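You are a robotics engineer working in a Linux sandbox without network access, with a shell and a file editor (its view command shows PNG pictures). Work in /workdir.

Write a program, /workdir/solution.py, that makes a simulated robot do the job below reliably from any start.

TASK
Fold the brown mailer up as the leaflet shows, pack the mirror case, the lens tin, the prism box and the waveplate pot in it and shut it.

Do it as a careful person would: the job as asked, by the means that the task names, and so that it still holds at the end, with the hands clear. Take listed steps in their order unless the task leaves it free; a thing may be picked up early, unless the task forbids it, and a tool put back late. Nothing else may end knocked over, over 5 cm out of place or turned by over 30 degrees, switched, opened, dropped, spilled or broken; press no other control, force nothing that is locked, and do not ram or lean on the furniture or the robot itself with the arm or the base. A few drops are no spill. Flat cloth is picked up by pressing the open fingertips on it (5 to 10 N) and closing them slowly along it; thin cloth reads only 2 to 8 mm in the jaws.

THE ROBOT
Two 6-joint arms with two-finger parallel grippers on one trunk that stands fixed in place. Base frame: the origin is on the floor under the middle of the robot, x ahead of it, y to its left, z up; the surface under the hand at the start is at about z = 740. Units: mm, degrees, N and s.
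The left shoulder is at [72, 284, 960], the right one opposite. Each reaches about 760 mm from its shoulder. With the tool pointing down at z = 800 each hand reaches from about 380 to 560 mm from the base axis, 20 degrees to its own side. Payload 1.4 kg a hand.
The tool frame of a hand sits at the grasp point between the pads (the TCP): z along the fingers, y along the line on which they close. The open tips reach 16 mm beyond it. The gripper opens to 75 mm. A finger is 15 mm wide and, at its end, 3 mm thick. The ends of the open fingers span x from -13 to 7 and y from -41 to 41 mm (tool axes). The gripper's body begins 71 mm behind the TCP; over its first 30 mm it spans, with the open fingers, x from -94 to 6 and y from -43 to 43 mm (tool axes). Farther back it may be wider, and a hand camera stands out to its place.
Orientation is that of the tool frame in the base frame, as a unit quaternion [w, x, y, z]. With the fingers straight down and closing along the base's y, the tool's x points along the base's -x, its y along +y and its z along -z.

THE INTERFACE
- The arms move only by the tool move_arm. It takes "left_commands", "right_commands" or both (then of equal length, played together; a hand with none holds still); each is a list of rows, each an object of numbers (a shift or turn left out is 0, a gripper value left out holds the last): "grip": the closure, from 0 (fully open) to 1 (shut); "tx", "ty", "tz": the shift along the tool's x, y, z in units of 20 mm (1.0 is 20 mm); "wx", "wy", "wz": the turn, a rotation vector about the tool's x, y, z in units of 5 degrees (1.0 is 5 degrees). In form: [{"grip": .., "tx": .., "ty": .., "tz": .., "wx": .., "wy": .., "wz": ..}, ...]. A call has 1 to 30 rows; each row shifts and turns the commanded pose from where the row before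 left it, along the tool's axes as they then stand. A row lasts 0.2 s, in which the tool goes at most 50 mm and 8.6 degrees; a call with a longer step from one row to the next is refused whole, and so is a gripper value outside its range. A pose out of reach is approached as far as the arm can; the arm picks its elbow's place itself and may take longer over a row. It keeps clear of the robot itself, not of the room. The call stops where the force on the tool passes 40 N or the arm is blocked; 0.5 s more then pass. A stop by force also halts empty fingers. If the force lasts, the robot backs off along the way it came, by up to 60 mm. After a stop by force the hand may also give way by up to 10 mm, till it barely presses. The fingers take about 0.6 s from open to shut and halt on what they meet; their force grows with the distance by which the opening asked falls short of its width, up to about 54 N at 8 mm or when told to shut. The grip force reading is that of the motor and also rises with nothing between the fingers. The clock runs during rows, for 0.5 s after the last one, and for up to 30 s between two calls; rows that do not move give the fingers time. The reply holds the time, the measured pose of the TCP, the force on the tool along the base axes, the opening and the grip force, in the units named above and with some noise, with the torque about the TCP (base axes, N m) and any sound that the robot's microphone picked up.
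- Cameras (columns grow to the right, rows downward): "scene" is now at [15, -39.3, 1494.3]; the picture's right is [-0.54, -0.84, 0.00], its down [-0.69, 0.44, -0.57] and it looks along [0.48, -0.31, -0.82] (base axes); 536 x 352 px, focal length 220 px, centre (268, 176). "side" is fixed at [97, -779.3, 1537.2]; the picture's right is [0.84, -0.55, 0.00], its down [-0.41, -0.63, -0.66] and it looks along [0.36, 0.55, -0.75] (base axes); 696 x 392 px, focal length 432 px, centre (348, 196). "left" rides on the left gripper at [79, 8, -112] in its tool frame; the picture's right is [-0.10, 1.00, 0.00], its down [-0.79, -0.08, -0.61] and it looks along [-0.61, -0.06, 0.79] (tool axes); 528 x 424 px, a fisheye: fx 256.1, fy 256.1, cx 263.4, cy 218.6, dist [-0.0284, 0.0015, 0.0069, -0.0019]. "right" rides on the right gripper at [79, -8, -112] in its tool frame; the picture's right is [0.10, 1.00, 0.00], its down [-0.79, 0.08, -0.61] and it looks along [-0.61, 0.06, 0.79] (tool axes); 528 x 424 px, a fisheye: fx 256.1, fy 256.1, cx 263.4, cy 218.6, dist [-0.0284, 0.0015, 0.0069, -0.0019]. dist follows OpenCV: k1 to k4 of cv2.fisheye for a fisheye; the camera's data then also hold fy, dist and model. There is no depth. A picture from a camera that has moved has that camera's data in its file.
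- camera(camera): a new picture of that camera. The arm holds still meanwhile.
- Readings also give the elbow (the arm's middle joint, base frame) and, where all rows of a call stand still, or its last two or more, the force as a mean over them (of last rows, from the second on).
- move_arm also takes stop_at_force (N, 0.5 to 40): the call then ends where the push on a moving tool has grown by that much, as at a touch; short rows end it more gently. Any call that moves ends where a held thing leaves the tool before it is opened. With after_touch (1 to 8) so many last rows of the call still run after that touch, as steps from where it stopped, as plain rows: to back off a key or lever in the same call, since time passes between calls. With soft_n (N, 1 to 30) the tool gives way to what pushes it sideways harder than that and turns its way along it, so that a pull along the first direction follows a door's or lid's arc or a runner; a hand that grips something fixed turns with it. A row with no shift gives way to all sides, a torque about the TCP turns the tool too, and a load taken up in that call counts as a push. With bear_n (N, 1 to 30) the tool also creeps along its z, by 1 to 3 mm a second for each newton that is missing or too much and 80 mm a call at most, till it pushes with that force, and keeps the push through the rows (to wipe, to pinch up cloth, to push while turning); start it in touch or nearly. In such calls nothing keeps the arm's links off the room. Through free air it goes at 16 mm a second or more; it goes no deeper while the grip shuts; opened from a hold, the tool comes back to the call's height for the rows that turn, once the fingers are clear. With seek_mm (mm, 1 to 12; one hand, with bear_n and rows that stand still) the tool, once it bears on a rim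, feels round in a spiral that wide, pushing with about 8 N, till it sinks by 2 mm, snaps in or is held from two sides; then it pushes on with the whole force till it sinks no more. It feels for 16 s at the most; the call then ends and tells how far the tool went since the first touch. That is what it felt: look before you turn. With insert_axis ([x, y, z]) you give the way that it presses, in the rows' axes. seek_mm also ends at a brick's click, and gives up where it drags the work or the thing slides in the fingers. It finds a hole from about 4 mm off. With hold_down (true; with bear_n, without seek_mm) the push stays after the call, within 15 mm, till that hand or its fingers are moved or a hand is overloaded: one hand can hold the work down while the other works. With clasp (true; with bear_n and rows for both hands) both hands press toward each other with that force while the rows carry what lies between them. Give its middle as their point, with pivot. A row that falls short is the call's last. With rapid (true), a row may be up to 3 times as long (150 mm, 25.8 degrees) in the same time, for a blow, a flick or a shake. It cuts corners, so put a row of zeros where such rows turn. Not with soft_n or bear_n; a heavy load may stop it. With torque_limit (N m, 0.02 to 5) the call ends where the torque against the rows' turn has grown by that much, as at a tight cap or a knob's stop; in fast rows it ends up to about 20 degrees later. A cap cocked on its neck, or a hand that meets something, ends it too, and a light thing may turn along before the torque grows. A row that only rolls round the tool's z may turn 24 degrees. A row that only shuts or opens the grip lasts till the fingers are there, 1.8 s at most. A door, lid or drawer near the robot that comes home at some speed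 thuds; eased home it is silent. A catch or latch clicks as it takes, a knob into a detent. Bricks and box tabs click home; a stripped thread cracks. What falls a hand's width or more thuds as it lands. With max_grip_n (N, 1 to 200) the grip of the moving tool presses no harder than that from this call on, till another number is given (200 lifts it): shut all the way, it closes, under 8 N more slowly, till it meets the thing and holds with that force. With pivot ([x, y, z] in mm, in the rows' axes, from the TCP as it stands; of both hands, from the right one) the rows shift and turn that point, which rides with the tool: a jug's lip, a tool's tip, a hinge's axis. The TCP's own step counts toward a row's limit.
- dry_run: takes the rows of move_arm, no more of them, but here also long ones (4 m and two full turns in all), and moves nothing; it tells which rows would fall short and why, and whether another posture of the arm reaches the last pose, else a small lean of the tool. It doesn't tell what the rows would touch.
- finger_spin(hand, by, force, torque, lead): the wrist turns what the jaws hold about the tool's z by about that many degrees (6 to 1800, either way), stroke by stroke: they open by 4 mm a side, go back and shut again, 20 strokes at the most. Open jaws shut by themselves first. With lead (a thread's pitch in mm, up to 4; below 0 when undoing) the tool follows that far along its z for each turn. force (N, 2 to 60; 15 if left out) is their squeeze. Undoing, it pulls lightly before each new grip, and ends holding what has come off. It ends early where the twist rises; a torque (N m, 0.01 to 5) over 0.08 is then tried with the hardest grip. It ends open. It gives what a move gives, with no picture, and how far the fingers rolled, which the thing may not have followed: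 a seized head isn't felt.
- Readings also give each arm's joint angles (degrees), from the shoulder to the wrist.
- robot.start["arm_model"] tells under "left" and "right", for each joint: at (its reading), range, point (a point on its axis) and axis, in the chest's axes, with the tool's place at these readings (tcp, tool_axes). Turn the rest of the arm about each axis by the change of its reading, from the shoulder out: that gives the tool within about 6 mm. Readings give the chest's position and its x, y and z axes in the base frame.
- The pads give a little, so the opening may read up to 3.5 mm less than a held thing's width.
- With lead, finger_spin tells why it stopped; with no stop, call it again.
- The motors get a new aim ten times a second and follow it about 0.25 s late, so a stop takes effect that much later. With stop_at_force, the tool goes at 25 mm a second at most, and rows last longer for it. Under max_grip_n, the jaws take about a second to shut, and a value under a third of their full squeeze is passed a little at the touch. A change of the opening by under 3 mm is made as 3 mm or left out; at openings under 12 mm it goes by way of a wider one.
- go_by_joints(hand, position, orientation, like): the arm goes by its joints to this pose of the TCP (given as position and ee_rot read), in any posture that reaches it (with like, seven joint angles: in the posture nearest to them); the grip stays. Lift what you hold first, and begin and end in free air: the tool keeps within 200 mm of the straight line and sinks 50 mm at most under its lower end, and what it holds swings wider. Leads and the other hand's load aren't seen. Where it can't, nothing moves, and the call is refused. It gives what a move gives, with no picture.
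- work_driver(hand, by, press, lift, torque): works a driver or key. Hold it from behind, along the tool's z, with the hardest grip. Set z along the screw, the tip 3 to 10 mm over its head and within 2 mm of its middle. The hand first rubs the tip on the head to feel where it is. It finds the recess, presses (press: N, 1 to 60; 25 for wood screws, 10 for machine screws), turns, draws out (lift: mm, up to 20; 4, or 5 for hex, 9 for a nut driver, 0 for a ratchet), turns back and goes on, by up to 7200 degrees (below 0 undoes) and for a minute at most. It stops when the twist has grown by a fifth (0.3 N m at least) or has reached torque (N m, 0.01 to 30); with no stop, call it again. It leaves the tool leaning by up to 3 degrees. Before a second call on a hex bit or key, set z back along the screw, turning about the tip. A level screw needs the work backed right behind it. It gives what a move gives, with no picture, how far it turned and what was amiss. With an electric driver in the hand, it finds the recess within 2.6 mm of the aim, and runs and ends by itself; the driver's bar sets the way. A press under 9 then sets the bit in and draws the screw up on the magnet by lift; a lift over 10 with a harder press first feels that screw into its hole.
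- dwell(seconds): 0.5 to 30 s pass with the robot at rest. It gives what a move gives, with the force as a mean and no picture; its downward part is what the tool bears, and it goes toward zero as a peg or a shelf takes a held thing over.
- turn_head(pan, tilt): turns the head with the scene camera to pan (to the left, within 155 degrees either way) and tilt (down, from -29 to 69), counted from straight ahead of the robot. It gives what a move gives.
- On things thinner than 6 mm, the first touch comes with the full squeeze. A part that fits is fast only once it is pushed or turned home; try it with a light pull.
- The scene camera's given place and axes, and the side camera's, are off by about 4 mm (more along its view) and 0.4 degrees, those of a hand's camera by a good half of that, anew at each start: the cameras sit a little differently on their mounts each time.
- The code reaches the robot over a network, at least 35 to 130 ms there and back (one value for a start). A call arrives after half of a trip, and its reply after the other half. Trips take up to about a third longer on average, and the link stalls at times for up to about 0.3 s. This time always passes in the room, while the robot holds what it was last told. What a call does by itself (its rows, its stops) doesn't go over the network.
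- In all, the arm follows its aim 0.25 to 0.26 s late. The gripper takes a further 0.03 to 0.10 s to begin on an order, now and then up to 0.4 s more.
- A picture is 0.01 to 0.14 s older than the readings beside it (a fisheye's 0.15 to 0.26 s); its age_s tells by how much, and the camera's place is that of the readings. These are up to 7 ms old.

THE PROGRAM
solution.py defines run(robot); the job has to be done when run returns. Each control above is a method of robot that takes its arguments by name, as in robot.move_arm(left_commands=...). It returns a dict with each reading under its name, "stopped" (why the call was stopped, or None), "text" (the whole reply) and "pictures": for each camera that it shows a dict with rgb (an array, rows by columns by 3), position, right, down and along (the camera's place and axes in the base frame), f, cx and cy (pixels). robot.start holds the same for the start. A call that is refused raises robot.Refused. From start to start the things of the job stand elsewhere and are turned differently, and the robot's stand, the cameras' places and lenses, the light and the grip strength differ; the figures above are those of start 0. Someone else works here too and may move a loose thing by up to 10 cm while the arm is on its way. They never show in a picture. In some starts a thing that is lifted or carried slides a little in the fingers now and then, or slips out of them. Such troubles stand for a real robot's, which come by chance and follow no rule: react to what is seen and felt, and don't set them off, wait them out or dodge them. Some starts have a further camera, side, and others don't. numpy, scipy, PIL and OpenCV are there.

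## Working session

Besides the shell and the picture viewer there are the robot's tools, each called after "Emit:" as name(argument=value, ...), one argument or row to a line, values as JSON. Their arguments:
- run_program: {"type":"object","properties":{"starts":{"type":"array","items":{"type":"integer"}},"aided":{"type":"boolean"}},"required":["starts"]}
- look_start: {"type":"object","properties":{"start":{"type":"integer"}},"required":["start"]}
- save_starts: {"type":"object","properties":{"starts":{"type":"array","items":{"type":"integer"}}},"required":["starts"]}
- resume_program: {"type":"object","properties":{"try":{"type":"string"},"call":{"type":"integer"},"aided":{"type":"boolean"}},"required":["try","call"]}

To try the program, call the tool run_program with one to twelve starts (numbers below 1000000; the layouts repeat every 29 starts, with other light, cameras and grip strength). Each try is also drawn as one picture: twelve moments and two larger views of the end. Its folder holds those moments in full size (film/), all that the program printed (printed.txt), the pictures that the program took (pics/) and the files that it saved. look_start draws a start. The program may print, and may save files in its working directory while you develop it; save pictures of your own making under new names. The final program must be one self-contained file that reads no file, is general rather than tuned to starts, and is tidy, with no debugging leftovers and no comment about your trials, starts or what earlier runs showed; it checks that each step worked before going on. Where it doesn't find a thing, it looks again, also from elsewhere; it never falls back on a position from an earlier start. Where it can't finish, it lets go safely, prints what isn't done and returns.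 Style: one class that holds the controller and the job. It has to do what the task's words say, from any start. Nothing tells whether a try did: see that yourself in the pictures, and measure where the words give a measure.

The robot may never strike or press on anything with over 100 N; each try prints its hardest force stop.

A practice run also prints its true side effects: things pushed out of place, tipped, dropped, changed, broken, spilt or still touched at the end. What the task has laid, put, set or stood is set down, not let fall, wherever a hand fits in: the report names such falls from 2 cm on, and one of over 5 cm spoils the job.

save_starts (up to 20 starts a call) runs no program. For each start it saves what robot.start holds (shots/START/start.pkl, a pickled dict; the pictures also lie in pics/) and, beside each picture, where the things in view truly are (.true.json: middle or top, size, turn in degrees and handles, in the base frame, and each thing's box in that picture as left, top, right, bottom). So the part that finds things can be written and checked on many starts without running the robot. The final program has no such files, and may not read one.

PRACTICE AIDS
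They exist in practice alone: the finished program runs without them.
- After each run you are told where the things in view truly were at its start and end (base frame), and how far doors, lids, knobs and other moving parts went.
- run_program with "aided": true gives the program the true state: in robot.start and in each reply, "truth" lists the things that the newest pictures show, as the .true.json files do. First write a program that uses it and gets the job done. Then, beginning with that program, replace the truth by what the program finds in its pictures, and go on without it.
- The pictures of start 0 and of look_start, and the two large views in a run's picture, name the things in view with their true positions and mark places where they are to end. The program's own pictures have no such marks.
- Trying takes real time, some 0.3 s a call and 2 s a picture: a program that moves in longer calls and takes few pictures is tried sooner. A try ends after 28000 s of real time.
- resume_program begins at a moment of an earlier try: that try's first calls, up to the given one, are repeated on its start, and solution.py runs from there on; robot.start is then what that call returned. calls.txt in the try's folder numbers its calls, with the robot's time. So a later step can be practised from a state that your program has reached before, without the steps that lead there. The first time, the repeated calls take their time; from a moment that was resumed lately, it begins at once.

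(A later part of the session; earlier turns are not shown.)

```bash
cd /workdir && cat src/a_head.py src/b_arm.py
```

```text
"""Folds a roll-end mailer from its flat blank, packs four things in it and shuts it.

Units are mm, degrees and N. The mailer frame has its origin on the table under the middle
of the mailer's floor, +Y toward the lid, +X to the right of that and +Z up.
"""
import re
from contextlib import suppress
from itertools import product
from types import SimpleNamespace

import cv2
import numpy as np
from scipy.ndimage import gaussian_filter1d
from scipy.optimize import least_squares
from scipy.spatial.transform import Rotation

HANDS = ('left', 'right')
SIDE = {'left': -1, 'right': 1}
OTHER = {'left': 'right', 'right': 'left'}
TRIES = 4                 # how often a step is tried
TABLE = 740.0
CARD = 3.0
TIP = 16.0
WORLD = np.eye(4)
# Boxes round the robot's trunk and the feet of its arms, and the trunk's top edge.
TRUNK = np.array([[(-200, -425, 0), (157, 425, 855)], [(0, 240, 0), (120, 360, 965)], [(0, -360, 0), (120, -240, 965)]])
TRUNK_EDGE = np.array([165, 0, 895])
MAP_LOW, MAP_SIZE, MAP_STEP = np.array([100., -800.]), (800, 1600), 4.     # the map of the table

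JOINTS = [0, 1, 3, 4, 5, 6]                                  # the readings that are real joints
PLAY = np.array([.18, .6, .35, .38, .3, .33])                # how far friction leaves each joint behind
STIFFNESS = np.array([72., 72., 72., 9., 9., 9.]) * 1000     # N mm per radian
FLEX = .11                                                   # what the links add to the motors' give
# Errors of an arm's readings: joint zeros, tilt of its foot, sag of two joints, seat of its camera, shift of its foot.
ERROR_MEAN = np.r_[0, -.2, .5, 0, 0, 0, 0, -.3, .1, .62, np.zeros(9)]
ERROR_SPREAD = np.r_[.6, .7, .6, 4.5, 3, 3.5, .5, .5, .08, .1, 2.5, 2.5, 3., .3, .3, .3, 30, 30, 30]
AHEAD = np.array([0., 5, 98, 77, 90, 0])                     # the posture in which the tool's place reads true

# The mailer's panels: the panel each hangs on, a point of the crease, the crease's axis and the corners.
PANELS = {
    'floor': (None, None, None, [(-108.2, -66.4), (108.2, -66.4), (108.2, 66.4), (-108.2, 66.4)]),
    'front wall': ('floor', (0, -66.4), (-1, 0), [(-104.8, -129), (104.8, -129), (104.8, -66.4), (-104.8, -66.4)]),
    'back wall': ('floor', (0, 66.4), (1, 0), [(-104.8, 66.4), (104.8, 66.4), (104.8, 129), (-104.8, 129)]),
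    'lid': ('back wall', (0, 129), (1, 0), [(-96.6, 129), (96.6, 129), (96.6, 258.6), (-96.6, 258.6)]),
    'tuck flap': ('lid', (0, 258.6), (1, 0), [(-92.3, 258.6), (92.3, 258.6), (91.8, 302), (87, 311), (77, 315.6),
                                              (-77, 315.6), (-87, 311), (-91.8, 302)]),
}
SIDE_PANELS = {
    'front ear': ('front wall', [(104.8, -69.5), (104.8, -127.2), (142, -124.8), (167, -111.3), (167, -69.5)]),
    'back ear': ('back wall', [(104.8, 69.5), (104.8, 127.2), (142, 124.8), (167, 111.3), (167, 69.5)]),
    'outer wall': ('floor', [(108.2, -68), (108.2, 68), (171.2, 68), (171.2, -68)]),
    'wall top': ('outer wall', [(171.2, -63.6), (171.2, 63.6), (178, 63.6), (178, -63.6)]),
    'inner wall': ('wall top', [(178, -63.4), (178, 63.4), (238.8, 60.7), (238.8, -60.7)]),
    'wing': ('lid', [(96.6, 131), (96.6, 252.5), (150.7, 233.5), (150.7, 186.7), (134.8, 158.5), (117, 139.3)]),
}
PANELS.update({f'{hand} {name}': (parent if parent in PANELS else f'{hand} {parent}', (side * corners[0][0], 0),
                                  (0, -side), np.multiply(corners, (side, 1)))
               for hand, side in SIDE.items() for name, (parent, corners) in SIDE_PANELS.items()})
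MIDDLE = (0, 60, 0)       # the middle of the flat blank
# The lies [x, y, yaw] at which the mailer is worked on: sideways, by the hand at its front, and with the lid at the back.
SIDEWAYS = {'right': np.array([395., -40., -12.]), 'left': np.array([395., 40., 192.])}
UPRIGHT = np.array([380., 0., -90.])
# Views of the flat blank for the left hand: x, y, z, heading, lean ahead and lean outward.
FIRST_VIEWS = [(310, 150, 884, 0, 10, 0), (330, 100, 834, -75, 0, 0), (310, 120, 810, -20, -15, 0), (400, 120, 840, -30, 0, 25)]
SECOND_VIEWS = [(330, 60, 830, -75, 0, 0), (370, 170, 820, -15, -5, 40), (400, 20, 860, -90, 0, 25), (300, 40, 830, 0, -15, 0)]

# The things: length, width, whether round, colour against the table's, and the size of the white label.
THINGS = {
    'prism box': (58, 40, False, (1.05, .3, .25), (48, 31)),
    'waveplate pot': (42, 42, True, (1.45, 1.45, 1.45), (28, 28)),
    'mirror case': (52, 52, False, (.3, .55, 1.1), (41, 41)),
    'lens tin': (48, 48, True, (1.05, 1.05, 1.15), (33, 33)),
}
HEIGHT = 18.
BROWN = (1.2, .85, .55)   # the card's colour against the table's
SHADE = 9.                # what changes more slowly than over this length is taken for shade
PITCHES = (15, 25, 0, 35, 45, -15, -28, -36)    # how a hand may lean to shift a thing, the best first
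# Where each thing is lowered into the mailer (X, Y), to which Y it is then eased, and the hand's pitch.
SLOTS = {
    'prism box': (-26, 24, 35, 35),
    'waveplate pot': (26, 28, 36, 35),
    'mirror case': (33, -27, -23, 19),
    'lens tin': (-34, -31, -26, 19),
}

# Views of the table for the left hand, when a thing is missing: x, y, z and heading.
SEARCH_VIEWS = [(310, 130, 900, 60), (310, 400, 900, -80), (420, 420, 900, 20), (450, 200, 900, 0)]

# Cut edges of the right half of the flat blank, anticlockwise.
OUTLINE = [
    [(11, -129), (104, -129)],
    [(106, -127.2), (142, -124.8), (167, -111.3), (167, -73)],
    [(180, -63.4), (238.8, -60.7), (238.8, -48)],
    [(238.8, -22), (238.8, 22)],
    [(238.8, 48), (238.8, 60.7), (180, 63.4)],
    [(167, 73), (167, 111.3), (142, 124.8), (115, 126.7)],
    [(117, 139.3), (134.8, 158.5), (150.7, 186.7), (150.7, 233.5), (98, 252)],
    [(92.3, 262), (91.8, 300)],
    [(77, 315.6), (0, 315.6)],
]


def pose(place=(0, 0, 0), axes=np.eye(3)):
    matrix = np.eye(4)
    matrix[:3, :3], matrix[:3, 3] = axes, place
    return matrix


def turn(x=0., y=0., z=0.):
    """The rotation matrix of a rotation vector in degrees."""
    return cv2.Rodrigues(np.radians(np.array([x, y, z], float)))[0]


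def turn_of(axes):
    """The rotation vector, in degrees, of a rotation matrix."""
    return np.degrees(Rotation.from_matrix(axes[:3, :3]).as_rotvec())


def shift(values):
    """The pose of three shifts and a rotation vector."""
    return pose(values[:3], turn(*values[3:]))


def flat(x, y, yaw):
    """The frame of something that lies on the table."""
    return pose((x, y, TABLE), turn(z=yaw))


def yaw_of(frame):
    return np.degrees(np.arctan2(frame[1, 0], frame[0, 0]))


def wrap(angle, period=360):
    return (angle + period / 2) % period - period / 2


def inverse(frame):
    return pose(-frame[:3, :3].T @ frame[:3, 3], frame[:3, :3].T)


def apply(frame, points):
    return np.asarray(points, float) @ frame[:3, :3].T + frame[:3, 3]


def unit(vector):
    vector = np.asarray(vector, float)
    return vector / (np.linalg.norm(vector, axis=-1, keepdims=True) + 1e-12)


def polar(angle):
    return np.array([np.cos(np.radians(angle)), np.sin(np.radians(angle))])


def lean(heading, x=0., y=0.):
    """Tool axes: fingers down, the gripper's body toward the heading, then leant toward x and y."""
    return turn(-y, x) @ turn(z=heading) @ np.diag([-1., 1., -1.])


def aim(point, axes, force=(0, 0, 0), width=None, finger=0.):
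    """A waypoint: a fingertip at a point, pushing with a force. finger is the tip's y on the tool."""
    place = np.asarray(point, float) - axes @ (0, finger, TIP)
    return SimpleNamespace(pose=pose(place, axes), force=np.asarray(force, float), width=width)


def blend(first, second, share):
    """The waypoint part of the way from one waypoint to another."""
    a, b = first.pose, second.pose
    axes = a[:3, :3] @ turn(*share * turn_of(inverse(a) @ b))
    tips = apply(a, (0, 0, TIP)) * (1 - share) + apply(b, (0, 0, TIP)) * share
    return aim(tips, axes, first.force * (1 - share) + second.force * share,
               first.width * (1 - share) + second.width * share)


def swept(hinge, axis, angle, radius, behind=0.):
    """A point on a panel that has turned up about a hinge, or behind it, and the panel's normal there.

    axis is the level direction in which the panel points at an angle of zero.
    """
    (cos, sin), axis, up = polar(angle), np.asarray(axis, float), np.array([0, 0, 1.])
    along, normal = cos * axis + sin * up, cos * up - sin * axis
    return hinge + radius * along - behind * normal, normal, along


def camera_pose(picture):
    axes = np.array([picture['right'], picture['down'], picture['along']]).T
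    return pose(picture['position'], Rotation.from_matrix(axes).as_matrix())


def project(picture, camera, points):
    """The pixels of points, which are given in the same frame as the camera's pose."""
    seen = (points - camera[:3, 3]) @ camera[:3, :3]
    if picture.get('model') == 'fisheye':
        radius = np.hypot(seen[..., 0], seen[..., 1]) + 1e-9
        angle = np.arctan2(radius, seen[..., 2])
        bent = angle * np.polyval([*picture['dist'][::-1], 1], angle ** 2)
        scale = np.where(angle < 1.4, bent / radius, 1e3)
    else:
        scale = 1 / np.maximum(seen[..., 2], 1e-3)
    focal = (picture['f'], picture.get('fy', picture['f']))
    return seen[..., :2] * scale[..., None] * focal + (picture['cx'], picture['cy'])


def rays(picture, camera, pixels):
    """The directions in which a camera sees these pixels."""
    focal = (picture['f'], picture.get('fy', picture['f']))
    plane = (np.asarray(pixels, float) - (picture['cx'], picture['cy'])) / focal
    depth = np.ones(plane.shape[:-1])
    if picture.get('model') == 'fisheye':
        angle = bent = np.linalg.norm(plane, axis=-1) + 1e-9
        for _ in range(5):
            angle = bent / np.polyval([*picture['dist'][::-1], 1], angle ** 2)
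        depth = bent / np.tan(angle)
    return unit(np.concatenate([plane, depth[..., None]], -1)) @ camera[:3, :3].T


def on_level(picture, camera, pixels, height):
    """Where the rays of these pixels meet a level plane."""
    directions = rays(picture, camera, pixels)
    return camera[:3, 3] + directions * (height - camera[2, 3]) / np.minimum(directions[..., 2:], -1e-3)


def top_view(picture, camera, low, size, step, level=TABLE):
    """The picture laid onto a level plane, in square pixels from a low corner on: columns along x, rows along y."""
    x, y = np.meshgrid(*[start + step * np.arange(int(length / step)) for start, length in zip(low, size)])
    pixels = project(picture, camera, np.stack([x, y, np.full(x.shape, level)], -1))
    image = cv2.remap(picture['rgb'].astype(np.float32), np.clip(pixels, -9, 9999).astype(np.float32), None, cv2.INTER_CUBIC)
    return np.maximum(image, 0) + 4


def cast(camera, points, level=TABLE):
    """Where a camera sees these points against a level plane."""
    eye = camera[:3, 3]
    return eye[:2] + (points[..., :2] - eye[:2]) * (eye[2] - level) / (eye[2] - points[..., 2:])


def fill(image, corners, value=1):
    """Paints the convex hull of corners given in pixels."""
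    cv2.fillConvexPoly(image, cv2.convexHull(np.round(np.multiply(corners, 16)).astype(np.int32)), value, shift=4)


def blur(image, sigma):
    return cv2.GaussianBlur(image.astype(np.float32), (0, 0), sigma)


def grow(mask, radius):
    return cv2.distanceTransform((~mask).astype(np.uint8), cv2.DIST_L2, 5) <= radius


def footprint(name, place=(0, 0, 0), margin=0.):
    """Points round a thing that lies at a place [x, y, yaw]."""
    length, width, is_round = THINGS[name][:3]
    if is_round:
        points = (length / 2 + margin) * polar(np.arange(0, 360, 15)).T
    else:
        points = np.array([(1, 1), (-1, 1), (-1, -1), (1, -1)]) * (length / 2 + margin, width / 2 + margin)
    return points @ turn(z=place[2])[:2, :2].T + place[:2]


def thing_template(name, yaw, drift, step, ground):
    """How a thing looks in a top view at the level of its top, as logarithms. Its foot lies off by drift."""
    colour, label = THINGS[name][3:]
    size = int(80 / step) | 1
    image = np.full((size * 4, size * 4, 3), ground, np.float32)
    top = footprint(name, (0, 0, yaw))
    label = np.array([(1, 1), (-1, 1), (-1, -1), (1, -1)]) * label / 2 @ turn(z=yaw)[:2, :2].T
    for corners, paint in ((np.r_[top, top + drift], np.minimum(colour, 1.15) * .62), (top, colour),
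                           (label, [1.45] * 3), (label * .7, [1.15] * 3)):
        fill(image, corners * 4 / step + size * 2 - .5, np.array(paint, float).tolist())
    image = np.log(blur(cv2.resize(image, (size, size), interpolation=cv2.INTER_AREA), 1))
    return image - blur(image, SHADE / step)


def creases(**values):
    """Values by the names of the panels."""
    return {name.replace('_', ' '): value for name, value in values.items()}


def panel_frames(angles):
    """Where each panel of the flat blank has got to, in the mailer frame, with the creases at these angles."""
    frames = {}
    for name, (parent, crease, axis, _) in PANELS.items():
        frames[name] = frames.get(parent, WORLD)
        if angles.get(name):
            axes, point = turn(*np.multiply(axis, angles[name])), np.array([*crease, CARD / 2])
            frames[name] = frames[parent] @ pose(point - axes @ point, axes)
    return frames


def panel_corners(angles):
    """The corners of both faces of each panel."""
    return [apply(frame, [(x, y, z) for x, y in PANELS[name][3] for z in (0, CARD)])
            for name, frame in panel_frames(angles).items()]


def panel_distances(angles, points):
    """How far points are from the nearest panel."""
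    distances = []
    for name, frame in panel_frames(angles).items():
        local, outline = apply(inverse(frame), points), np.array(PANELS[name][3])
        distances.append(np.linalg.norm(local - np.clip(local, (*outline.min(0), 0), (*outline.max(0), CARD)), axis=-1))
    return np.min(distances, 0)


def outline_points(step=4):
    """Points on the top of the flat blank's cut edges, and the edges' outward normals."""
    points, normals = [], []
    for line in OUTLINE:
        for a, b in zip(np.array(line[:-1], float), np.array(line[1:], float)):
            length, along = np.linalg.norm(b - a), unit(b - a)
            for distance in np.linspace(3, length - 3, int((length - 6) / step) + 1):
                points.append([*(a + distance * along), CARD])
                normals.append([along[1], -along[0], 0])
    return [np.r_[half, np.multiply(half, (-1, 1, 1))] for half in (points, normals)]


class MailerPacker:
    """Drives the two arms and does the job. A step that cannot be done raises a RuntimeError."""

    def __init__(self, robot):
        self.robot = robot
        self.now = robot.start
        self.arms = {hand: self.new_arm(hand) for hand in HANDS}
        self.mailer = flat(420, 0, 0)   # the mailer frame in the base frame
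        self.angles = {}          # how far the mailer's creases are folded
        self.eye_error = np.zeros(6)   # how the scene camera sits off its given pose
< truncated lines 326-497 >
...""Spheres [x, y, z, radius] that together hold an arm at these joints."""
        tool, points, directions = self.true_chain(hand, joints)
        half = self.arms[hand].width / 2
        housing = points[4] + 64 * directions[4] * np.sign(directions[4] @ (points[4] - points[5]))
        wrist, palm, camera, bracket, *fingers = apply(tool, [
            (-44, 0, -200), (-44, 0, -95), (84, 0, -116), (0, 0, -120),
            (-30, -half - 10, -60), (-30, half + 10, -60), (0, -half, 8), (0, half, 8)])
        links = [(points[1], 42, points[2], 42), (points[2], 42, points[3], 42), (points[3], 42, housing, 40),
                 (points[4], 40, points[5], 42), (points[5], 42, palm, 52), (camera, 22, bracket, 12),
                 (fingers[0], 36, fingers[2], 10), (fingers[1], 36, fingers[3], 10)]
        return np.concatenate([np.linspace((*a, first), (*b, second), 7) for a, first, b, second in links])

    def trunk_gap(self, hand, joints):
        """How far a hand's camera and palm keep from the trunk, as the robot itself reckons it."""
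        points = apply(self.chain(hand, joints)[0], [(81, 0, -116), (-44, 0, -46)])
        return min((np.linalg.norm(points - np.clip(points, *box), axis=1) - (31, 89)).min() for box in TRUNK)

    def clearance(self, hand, postures, obstacle):
        """How far an arm keeps from the mailer, the things, the trunk and some spheres, in each of these postures."""
        spheres = np.array([self.spheres(hand, joints) for joints in postures])
        points = spheres[..., :3]
        apart = (np.linalg.norm(points[:, :, None] - obstacle[:, :3], axis=-1) - obstacle[:, 3]).min(-1)
        card = panel_distances(self.angles, apply(inverse(self.mailer), points))
        gaps = (np.min([apart, card, points[..., 2] - TABLE - HEIGHT], 0) - spheres[..., 3]).min(1)
        return np.minimum(gaps, [self.trunk_gap(hand, joints) + 15 for joints in postures])

    def swing(self, goals, frame=None, still=0):
        """Takes hands by their joints to a waypoint each, and lifts the arms on the way as far as they need it.

        Jaws that are to shut do so at the start, and jaws that are to open do so at the end.
        """
        routes, widths = {}, {}
        for hand, goal in goals.items():
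            arm, goal = self.arms[hand], self.in_base(goal, frame)
            start, (end, miss) = arm.joints, self.posture(hand, goal.pose)
            if miss > 6:
                raise RuntimeError(f'the {hand} hand cannot reach {goal.pose[:3, 3].round()}')
            widths[hand] = arm.width if goal.width is None else goal.width
            arm.width = min(arm.width, widths[hand])
            other = self.spheres(OTHER[hand], self.arms[OTHER[hand]].joints)
            wanted, risk = np.clip(self.clearance(hand, [start, end], other).min() - 3, 4, 25), np.inf
            for lifts in sorted(product(range(0, 37, 12), repeat=2), key=sum):
                corners = [start, *(np.array([start, end]) - np.outer(lifts, np.eye(6)[1])), end]
                route = np.concatenate([np.linspace(a, b, int(np.ceil(np.abs(b - a).max() / 5)) + 1)[1:]
                                        for a, b in zip(corners, corners[1:])] + [[end]])
                gaps = self.clearance(hand, route, other)
                if gaps.min() >= wanted or np.exp(-gaps / 5).sum() < risk:
                    routes[hand], risk = route, np.exp(-gaps / 5).sum()
                if gaps.min() >= wanted:
                    break
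            self.remark(risk > .5, f'swing {hand} risk {risk:.1f} ends {self.clearance(hand, [start, end], other).round()}')
        rows = max(map(len, routes.values())) + still
        self.send({hand: [self.command(hand, joints, np.zeros(3), self.arms[hand].width) for joints in route[:-1]]
                   + [self.command(hand, route[-1], np.zeros(3), widths[hand]) for _ in range(rows - len(route) + 1)]
                   for hand, route in routes.items()})

    def command(self, hand, joints, force, width):
        """The pose to ask for, so that the soft arm reaches these joints and pushes with this force."""
        arm = self.arms[hand]
        before = arm.command
        tool, points, directions = self.chain(hand, joints)
        torques = (np.cross(apply(tool, (0, 0, TIP)) - points, force) * directions).sum(1)
        arm.slack = np.clip(arm.slack + (joints - arm.joints) / .05, -1, 1)
        asked = joints + arm.slack * PLAY + np.degrees(torques / STIFFNESS)
        arm.command = self.chain(hand, np.clip(asked, *(arm.limits + (.3, -.3)).T))[0]
        arm.joints, arm.force, arm.width = joints, force, width
        return before, arm.command, width

    def send(self, commands):
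        """Plays commands in as many rows and calls as they take.

        Card that springs out of the jaws stops a call as if something were lost, and the rest is sent again.
        """
        commands = {hand: list(route) for hand, route in commands.items()}
        while commands[next(iter(commands))]:
            rows, owners = {hand: [] for hand in commands}, []
            for index, together in enumerate(zip(*commands.values())):
                changes = [inverse(before) @ after for before, after, _ in together]
                parts = int(max(max(np.linalg.norm(change[:3, 3]) / 48, np.linalg.norm(turn_of(change)) / 8.3)
                                for change in changes)) + 1
                if len(owners) + parts > 30:
                    break
                owners += [index] * parts
                for hand, change, (_, _, width) in zip(commands, changes, together):
                    spin = turn_of(change) / parts
                    for part in range(parts):
                        values = np.r_[turn(*-part * spin) @ change[:3, 3] / parts / 20, spin / 5,
                                       np.clip(1 - width / 75, 0, 1)]
                        rows[hand].append(dict(zip(('tx', 'ty', 'tz', 'wx', 'wy', 'wz', 'grip'), values.tolist())))
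            reply = self.call('move_arm', **{hand + '_commands': part for hand, part in rows.items()})
            lost = re.search(r'row (\d+).*left the tool', reply['stopped'] or '')
            if (reply['stopped'] and (self.carrying or not lost)) or any('out of reach' in key for key in reply):
                for hand in HANDS:
                    self.resync(hand)
                raise RuntimeError(reply['stopped'] or 'a pose is out of reach')
            done = owners[min(int(lost[1]), len(owners)) - 1] if lost else owners[-1] + 1
            for hand, route in commands.items():
                del route[:done]
                if lost:
                    route[0] = (self.read_tool(hand), *route[0][1:])
            if lost and len(commands) == 1:
                idle = OTHER[hand]
                self.send({idle: [(self.read_tool(idle), self.arms[idle].command, self.arms[idle].width)]})

    def guide(self, paths, axes, frame=None, **pace):
        """Goes through waypoints one by one, and makes up along these axes for what the soft arms are off at each."""
        frame = self.work() if frame is None else frame
        offsets = {hand: np.zeros(3) for hand in paths}
        for points in zip(*paths.values()):
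            for _ in range(2):
                self.move({hand: [SimpleNamespace(pose=pose(offsets[hand]) @ point.pose, force=point.force, width=point.width)]
                           for hand, point in zip(paths, points)}, frame, **pace)
                misses = [(apply(point.pose, (0, 0, TIP)) - apply(inverse(frame) @ self.tool(hand), (0, 0, TIP))) * axes
                          for hand, point in zip(paths, points)]
                for hand, miss in zip(paths, misses):
                    offsets[hand] = np.clip(offsets[hand] + .7 * miss, -12, 12)
                if np.abs(misses).max() < 4:
                    break
            self.note('guide %s' % offsets[hand].round(), *paths)

    def reaches(self, hand, waypoint, frame=WORLD):
        """Whether a hand gets to a waypoint with ease, and keeps clear of the robot there."""
        target = frame @ waypoint.pose
        joints, miss = self.posture(hand, target)
        low, high = self.safe_range(hand)
        wrist = apply(target, (-44, 0, -250)) - self.arms[hand].points[0]
        return (miss < .5 and (joints > low + 3).all() and (joints < high - 3).all()
                and np.hypot(*wrist[:2]) > 190 and self.trunk_gap(hand, joints) > 4)

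    def skirt(self, hand, waypoint):
        """Moves a waypoint of the base frame ahead as far as it takes to keep the hand off the trunk."""
        while self.trunk_gap(hand, self.posture(hand, waypoint.pose)[0]) < 8 and waypoint.pose[0, 3] < 380:
            waypoint.pose[0, 3] += 4
        return waypoint

    def facing(self, hand, point):
        """The direction and the distance of a point from an arm's foot."""
        away = (np.asarray(point)[..., :2] - self.arms[hand].points[0][:2]).T
        return np.degrees(np.arctan2(away[1], away[0])).T, np.hypot(*away).T

    def home(self, *hands):
        """Takes hands that are in free air out to their sides, clear of the scene camera's view."""
        self.swing({hand: aim((240, -SIDE[hand] * 470, 970), lean(-SIDE[hand] * 30), width=75)
                    for hand in hands or HANDS}, WORLD)
        self.anchor(*hands or HANDS)

    def anchor(self, *hands):
        """Gives hands in free air their command anew as a pose, since it drifts over many relative steps."""
        for hand in hands:
            arm = self.arms[hand]
            x, y, z, w = Rotation.from_matrix(arm.command[:3, :3]).as_quat().tolist()
            with suppress(RuntimeError):
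                self.call('go_by_joints', hand=hand, position=arm.command[:3, 3].tolist(), orientation=[w, x, y, z],
                          like=self.now[hand + '_joint angles'])

    # ------------------------------------------------------------------ the flat blank

    def look(self, hand):
        """A picture from a hand's camera, with the camera's true pose in the base frame."""
        picture = self.call('camera', camera=hand)['pictures'][hand]
        picture['mount'] = inverse(self.read_tool(hand)) @ camera_pose(picture)
        picture['joints'] = self.read_joints(hand)
        return picture, self.tool(hand) @ picture['mount'] @ shift(self.arms[hand].errors[10:16])

    @staticmethod
    def card_edges(picture, camera, points, normals, reach):
        """Searches across the expected cut edges for the step from brown card to the table."""
        image = cv2.GaussianBlur(picture['rgb'].astype(np.float32), (0, 0), .6)
        pixels = project(picture, camera, points)
        along = unit(project(picture, camera, points + np.cross((0, 0, .5), normals)) - pixels)
        across = along[:, ::-1] * (1, -1)
        across *= np.sign((across * (project(picture, camera, points + normals / 2) - pixels)).sum(1))[:, None]
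        offsets = np.arange(-reach - 6, reach + 6.1, .5)
        line = pixels[:, None] + across[:, None] * offsets[:, None]
        profile = np.mean([cv2.remap(image, (line + side * along[:, None]).astype(np.float32), None,
                                     cv2.INTER_LINEAR) for side in (-1, 0, 1)], 0)
        smooth = gaussian_filter1d(profile, 1.5, axis=1) + 5
        inside, outside = smooth[:, 4:-20], smooth[:, 20:-4]
        warmth = outside[..., 0] / outside[..., 2]
        likely = ((inside[..., 0] / inside[..., 2] > 1.22 * warmth) & (inside[..., 0] > 45)
                  & (outside.mean(-1) > .55 * inside.mean(-1)))
        fall = -gaussian_filter1d(profile, 1.5, axis=1, order=1)[:, 12:-12]
        fall = (fall[..., 0] - .7 * np.median(warmth[likely] if likely.any() else 1) * fall[..., 2]) / inside[..., 0]
        each = np.arange(len(points))
        best = np.clip(np.where(likely, fall, 0).argmax(1), 1, fall.shape[1] - 2)
        before, peak, after = (fall[each, best + i] for i in (-1, 0, 1))
        found = likely[each, best] & (peak > .02) & (peak > before) & (peak > after)
        distance = offsets[12:-12][best] + .25 * (before - after) / np.minimum(before - 2 * peak + after, -1e-9)
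        return found, (pixels + across * distance[:, None])[found], across[found]

    def fit_blank(self, picture, camera, reaches=(25, 18, 10, 6, 4, 3, 3)):
        """Refines a camera's pose in the mailer frame on the flat blank's outline; counts the points that fit."""
        points, normals = outline_points()
        for reach in reaches:
            found, edges, across = self.card_edges(picture, camera, points, normals, reach)
            for _ in range(5):
                misses = [((project(picture, camera @ shift(change), points[found]) - edges) * across).sum(1)
                          for change in np.r_[np.zeros((1, 6)), .01 * np.eye(6)]]
                slopes = (np.array(misses[1:]) - misses[0]) / .01
                weighted = slopes / (1 + (misses[0] / max(.5, reach / 6)) ** 2)
                damping = np.diag([.01] * 3 + [.1] * 3)
                camera = camera @ shift(-np.linalg.solve(weighted @ slopes.T + damping, weighted @ misses[0]))
        return camera, int((np.abs(misses[0]) < .5).sum())

    def fit_arms(self):
        """Finds the arms' errors and the blank's places that explain all views of the blank."""
        def unpack(values):
            errors, lies = np.split(values, [2 * len(ERROR_MEAN)])
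            return dict(zip(HANDS, errors.reshape(2, -1))), lies.reshape(-1, 3)

        def misses(values):
            errors, lies = unpack(values)
            result = [((lies - self.lies) / (8, 8, .7)).ravel()]
            for hand in HANDS:
                off = self.true_chain(hand, AHEAD, errors[hand])[0] - self.chain(hand, AHEAD)[0]
                result += [(errors[hand] - ERROR_MEAN) / ERROR_SPREAD, off[:3, 3] / 2.5]
            for hand, lie, picture, camera in self.views:
                seen = flat(*lies[lie]) @ camera @ inverse(picture['mount'] @ shift(errors[hand][10:16]))
                change = inverse(seen) @ self.true_chain(hand, picture['joints'], errors[hand])[0]
                result.append(np.r_[change[:3, 3] / .6, turn_of(change) / .12])
            return np.concatenate(result)

        start = np.r_[self.arms['left'].errors, self.arms['right'].errors, np.ravel(self.lies)]
        fit = least_squares(misses, start, loss='soft_l1', f_scale=2.5, max_nfev=25, ftol=1e-4)
        errors, lies = unpack(fit.x)
        for hand in HANDS:
            self.arms[hand].errors = errors[hand]
        self.placed = flat(*lies[-1])
        return fit

    def view_blank(self, hand):
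        """Takes a view of the flat blank with a hand's camera and learns from it."""
        picture, camera = self.look(hand)
        camera, count = self.fit_blank(picture, inverse(self.mailer) @ camera)
        if count < 90:
            return False
        self.views.append((hand, len(self.lies) - 1, picture, camera))
        self.fit_arms()
        self.mailer = self.placed
        return True
```

```bash
cd /workdir && sed -n 300,314p src/a_head.py; sed -n 1,185p src/b_arm.py
```

```text
        distances.append(np.linalg.norm(local - np.clip(local, (*outline.min(0), 0), (*outline.max(0), CARD)), axis=-1))
    return np.min(distances, 0)


def outline_points(step=4):
    """Points on the top of the flat blank's cut edges, and the edges' outward normals."""
    points, normals = [], []
    for line in OUTLINE:
        for a, b in zip(np.array(line[:-1], float), np.array(line[1:], float)):
            length, along = np.linalg.norm(b - a), unit(b - a)
            for distance in np.linspace(3, length - 3, int((length - 6) / step) + 1):
                points.append([*(a + distance * along), CARD])
                normals.append([along[1], -along[0], 0])
    return [np.r_[half, np.multiply(half, (-1, 1, 1))] for half in (points, normals)]


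class MailerPacker:
    """Drives the two arms and does the job. A step that cannot be done raises a RuntimeError."""

    def __init__(self, robot):
        self.robot = robot
        self.now = robot.start
        self.arms = {hand: self.new_arm(hand) for hand in HANDS}
        self.mailer = flat(420, 0, 0)   # the mailer frame in the base frame
        self.angles = {}          # how far the mailer's creases are folded
        self.eye_error = np.zeros(6)   # how the scene camera sits off its given pose
        self.pan = None           # where the head has been turned to
        self.side = 1             # -1 while waypoints are mirrored, for the mailer's other side
        self.views = []           # where the hand cameras stood over the flat blank
        self.lies = []            # the places [x, y, yaw] at which the flat blank has lain
        self.things = {}          # the places [x, y, yaw] of the things that are not packed yet
        self.parked = {}          # where things have been set aside
        self.locked = []          # the sides whose tabs have clicked home
        self.packed = []
        self.table = None         # the bare part of the table's map
        self.clutter = []         # spots that look like card but are not the mailer
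        self.first = 'right'      # the hand at the blank's front while it lies sideways
        self.holder = None        # the hand that holds the mailer by its front wall
        self.grip = 0.            # the X at which that hand has the wall
        self.carrying = None      # the hand that carries a thing, the thing, where it lay and the hand's pitch
        self.clicks = 0
        for hand in HANDS:
            self.resync(hand)

    # ------------------------------------------------------------------ arms

    def new_arm(self, hand):
        model = self.now['arm_model'][hand]
        chest = pose(self.now['chest position'], np.array(self.now['chest axes']).T)
        axes = unit(np.array(model['axis'])[JOINTS] @ chest[:3, :3].T)
        cross = np.cross(np.eye(3), axes[:, None])
        tool = pose(model['tcp'], Rotation.from_matrix(np.array(model['tool_axes']).T).as_matrix())
        return SimpleNamespace(zero=np.array(model['at'])[JOINTS], limits=np.array(model['range'])[JOINTS],
                               points=apply(chest, np.array(model['point'])[JOINTS]), axes=axes,
                               cross=cross, tool=chest @ tool, errors=ERROR_MEAN.copy(), width=75.)

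    def chain(self, hand, joints):
        """The tool's pose as the robot reads it at these joints, and the joints' points and axes."""
        arm = self.arms[hand]
        angles = np.radians(joints - arm.zero)[:, None, None]
        turns = np.eye(3) + np.sin(angles) * arm.cross + (1 - np.cos(angles)) * (arm.cross @ arm.cross)
        axes, place, points, directions = np.eye(3), np.zeros(3), np.zeros((6, 3)), np.zeros((6, 3))
        for i in range(6):
            points[i], directions[i] = axes @ arm.points[i] + place, axes @ arm.axes[i]
            axes = axes @ turns[i]
            place = points[i] - axes @ arm.points[i]
        return pose(place, axes) @ arm.tool, points, directions

    def true_chain(self, hand, joints, errors=None):
        """The same for the true tool, which the errors of the readings put elsewhere."""
        arm = self.arms[hand]
        errors = arm.errors if errors is None else errors
        tool, points, directions = self.chain(hand, joints + errors[:6])
        lever = apply(tool, (-30, 0, -150)) - points[2:4]
        weight = .015 * (lever[:, 1] * directions[2:4, 0] - lever[:, 0] * directions[2:4, 1])
        sag = np.r_[0, 0, -errors[8:10] * weight, 0, 0]
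        tool, points, directions = self.chain(hand, joints + errors[:6] + sag)
        tilt = turn(*errors[6:8])
        foot = pose(arm.points[0] - tilt @ arm.points[0] + errors[16:], tilt)
        return foot @ tool, apply(foot, points), directions @ tilt.T

    def safe_range(self, hand):
        """The lowest and highest readings of the joints that keep off their stops, which misread joints meet early."""
        arm = self.arms[hand]
        low, high = arm.limits.T + np.maximum(7 - np.outer((1, -1), arm.errors[:6]), 1.5) * ((1,), (-1,))
        low[2] = 30
        return low, high

    def solve(self, hand, target, joints, chain=None):
        """The joints nearest to a pose of the tool, and by how much the fingertips miss it."""
        low, high = self.arms[hand].limits.T if chain else self.safe_range(hand)
        chain = chain or self.true_chain
        for _ in range(30):
            tool, points, directions = chain(hand, joints)
            tip = apply(tool, (0, 0, TIP))
            miss = np.r_[apply(target, (0, 0, TIP)) - tip, turn_of(target[:3, :3] @ tool[:3, :3].T) / 2]
            slopes = np.r_[np.radians(np.cross(directions, tip - points).T), directions.T / 2]
            free = np.ones(6)
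            for _ in range(2):
                usable = slopes * free
                step = np.linalg.solve(usable.T @ usable + .002 * np.eye(6), usable.T @ miss)
                free *= ~((joints <= low) & (step < 0) | (joints >= high) & (step > 0))
            if np.abs(step).max() < .01:
                break
            joints = np.clip(joints + step * min(1, 15 / np.abs(step).max()), low, high)
        return joints, np.linalg.norm(miss)

    def posture(self, hand, target):
        """Solves for a pose of the tool from the arm's usual posture, wherever the arm is now."""
        away = apply(target, (-44, 0, -190))[:2] - self.arms[hand].points[0][:2]
        bearing = np.degrees(np.arctan2(away[1], away[0]))
        pitch = np.degrees(np.arctan2(target[:2, 2] @ unit(away), -target[2, 2]))
        rest = turn(z=-bearing) @ turn(*pitch * polar(bearing + 90)) @ target[:3, :3]
        roll = np.clip(np.degrees(np.arctan2(rest[1, 0], -rest[0, 0])), -115, 115)
        return self.solve(hand, target, np.array([SIDE[hand] * bearing, 25, 95, 55, 90, SIDE[hand] * roll]))

    def read_tool(self, hand):
        w, x, y, z = self.now[hand + '_ee_rot']
        return pose(self.now[hand + '_position'], Rotation.from_quat([x, y, z, w]).as_matrix())

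    def read_joints(self, hand):
        joints = np.array(self.now[hand + '_joint angles'])[JOINTS]
        return self.solve(hand, self.read_tool(hand), joints, self.chain)[0]

    def tool(self, hand):
        """The true pose of the tool in the base frame."""
        joints = self.read_joints(hand)
        strain = self.solve(hand, self.arms[hand].command, joints, self.chain)[0] - joints
        return self.true_chain(hand, joints - FLEX * strain)[0]

    def tip(self, hand):
        """The point between the fingertips in the mailer frame."""
        return apply(inverse(self.work()) @ self.tool(hand), (0, 0, TIP))

    def miss(self, hand):
        """How far the fingertips are from their last waypoint, in the mailer frame."""
        wanted = self.true_chain(hand, self.arms[hand].joints)[0]
        return self.tip(hand) - apply(inverse(self.work()) @ wanted, (0, 0, TIP))

    def work(self):
        """The mailer frame, mirrored to the side that is being worked on."""
        return self.mailer @ np.diag([self.side, 1., 1., 1.])

    def resync(self, hand):
        """Takes where the arm has got to as its command, as the robot does after a stop."""
        arm = self.arms[hand]
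        arm.command, arm.joints = self.read_tool(hand), self.read_joints(hand)
        arm.force, arm.slack = np.zeros(3), np.zeros(6)

    def call(self, name, **arguments):
        try:
            reply = getattr(self.robot, name)(**arguments)
        except self.robot.Refused as refusal:
            raise RuntimeError(f'{name} was refused: {refusal}') from refusal
        if 'left_position' in reply:
            self.now = reply
        self.clicks += ' '.join(re.findall(r'heard: (.*)', reply['text'])).count('click')
        return reply

    def in_base(self, point, frame=None):
        """A waypoint of a frame, by default the mailer's, in the base frame."""
        frame = self.work() if frame is None else frame
        mirror = np.diag([1., np.sign(np.linalg.det(frame)), 1., 1.])
        return SimpleNamespace(pose=frame @ point.pose @ mirror, force=frame[:3, :3] @ point.force, width=point.width)

    def move(self, paths, frame=None, mm=35., degrees=6., still=0):
        """Takes hands through their waypoints together, in straight lines, by so many mm and degrees a row at most.

        Waypoints are in the mailer frame unless another is given.
        """
        count = max(map(len, paths.values()))
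        routes = {}
        for hand, path in paths.items():
            arm = self.arms[hand]
            routes[hand] = route = [SimpleNamespace(pose=self.true_chain(hand, arm.joints)[0], force=arm.force, width=arm.width)]
            for point in path + path[-1:] * (count - len(path)):
                route.append(self.in_base(point, frame))
                route[-1].width = route[-2].width if point.width is None else point.width
        steps = {hand: [(self.arms[hand].joints,)] for hand in paths}
        for leg in range(count):
            legs = {hand: route[leg:leg + 2] for hand, route in routes.items()}
            size = max(max(np.linalg.norm(b.pose[:3, 3] - a.pose[:3, 3]) / mm, np.linalg.norm(b.force - a.force) / 3,
                           np.linalg.norm(turn_of(inverse(a.pose) @ b.pose)) / degrees) for a, b in legs.values())
            for hand, (a, b) in legs.items():
                for share in np.linspace(0, 1, int(size - 1e-3) + 2)[1:]:
                    step = blend(a, b, share)
                    joints, miss = self.solve(hand, step.pose, steps[hand][-1][0])
                    if miss > 6:
                        raise RuntimeError(f'the {hand} hand cannot reach {step.pose[:3, 3].round()}')
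                    steps[hand].append((joints, step.force, step.width))
        self.send({hand: [self.command(hand, *step) for step in route[1:] + route[-1:] * still]
                   for hand, route in steps.items()})
        for hand in set(HANDS) - set(paths):
            if self.arms[hand].force[2] < -12 and np.linalg.norm(self.miss(hand)) > 28:
                raise RuntimeError(f'the {hand} hand has lost its hold')

    def spheres(self, hand, joints):
        """Spheres [x, y, z, radius] that together hold an arm at these joints."""
        tool, points, directions = self.true_chain(hand, joints)
        half = self.arms[hand].width / 2
```

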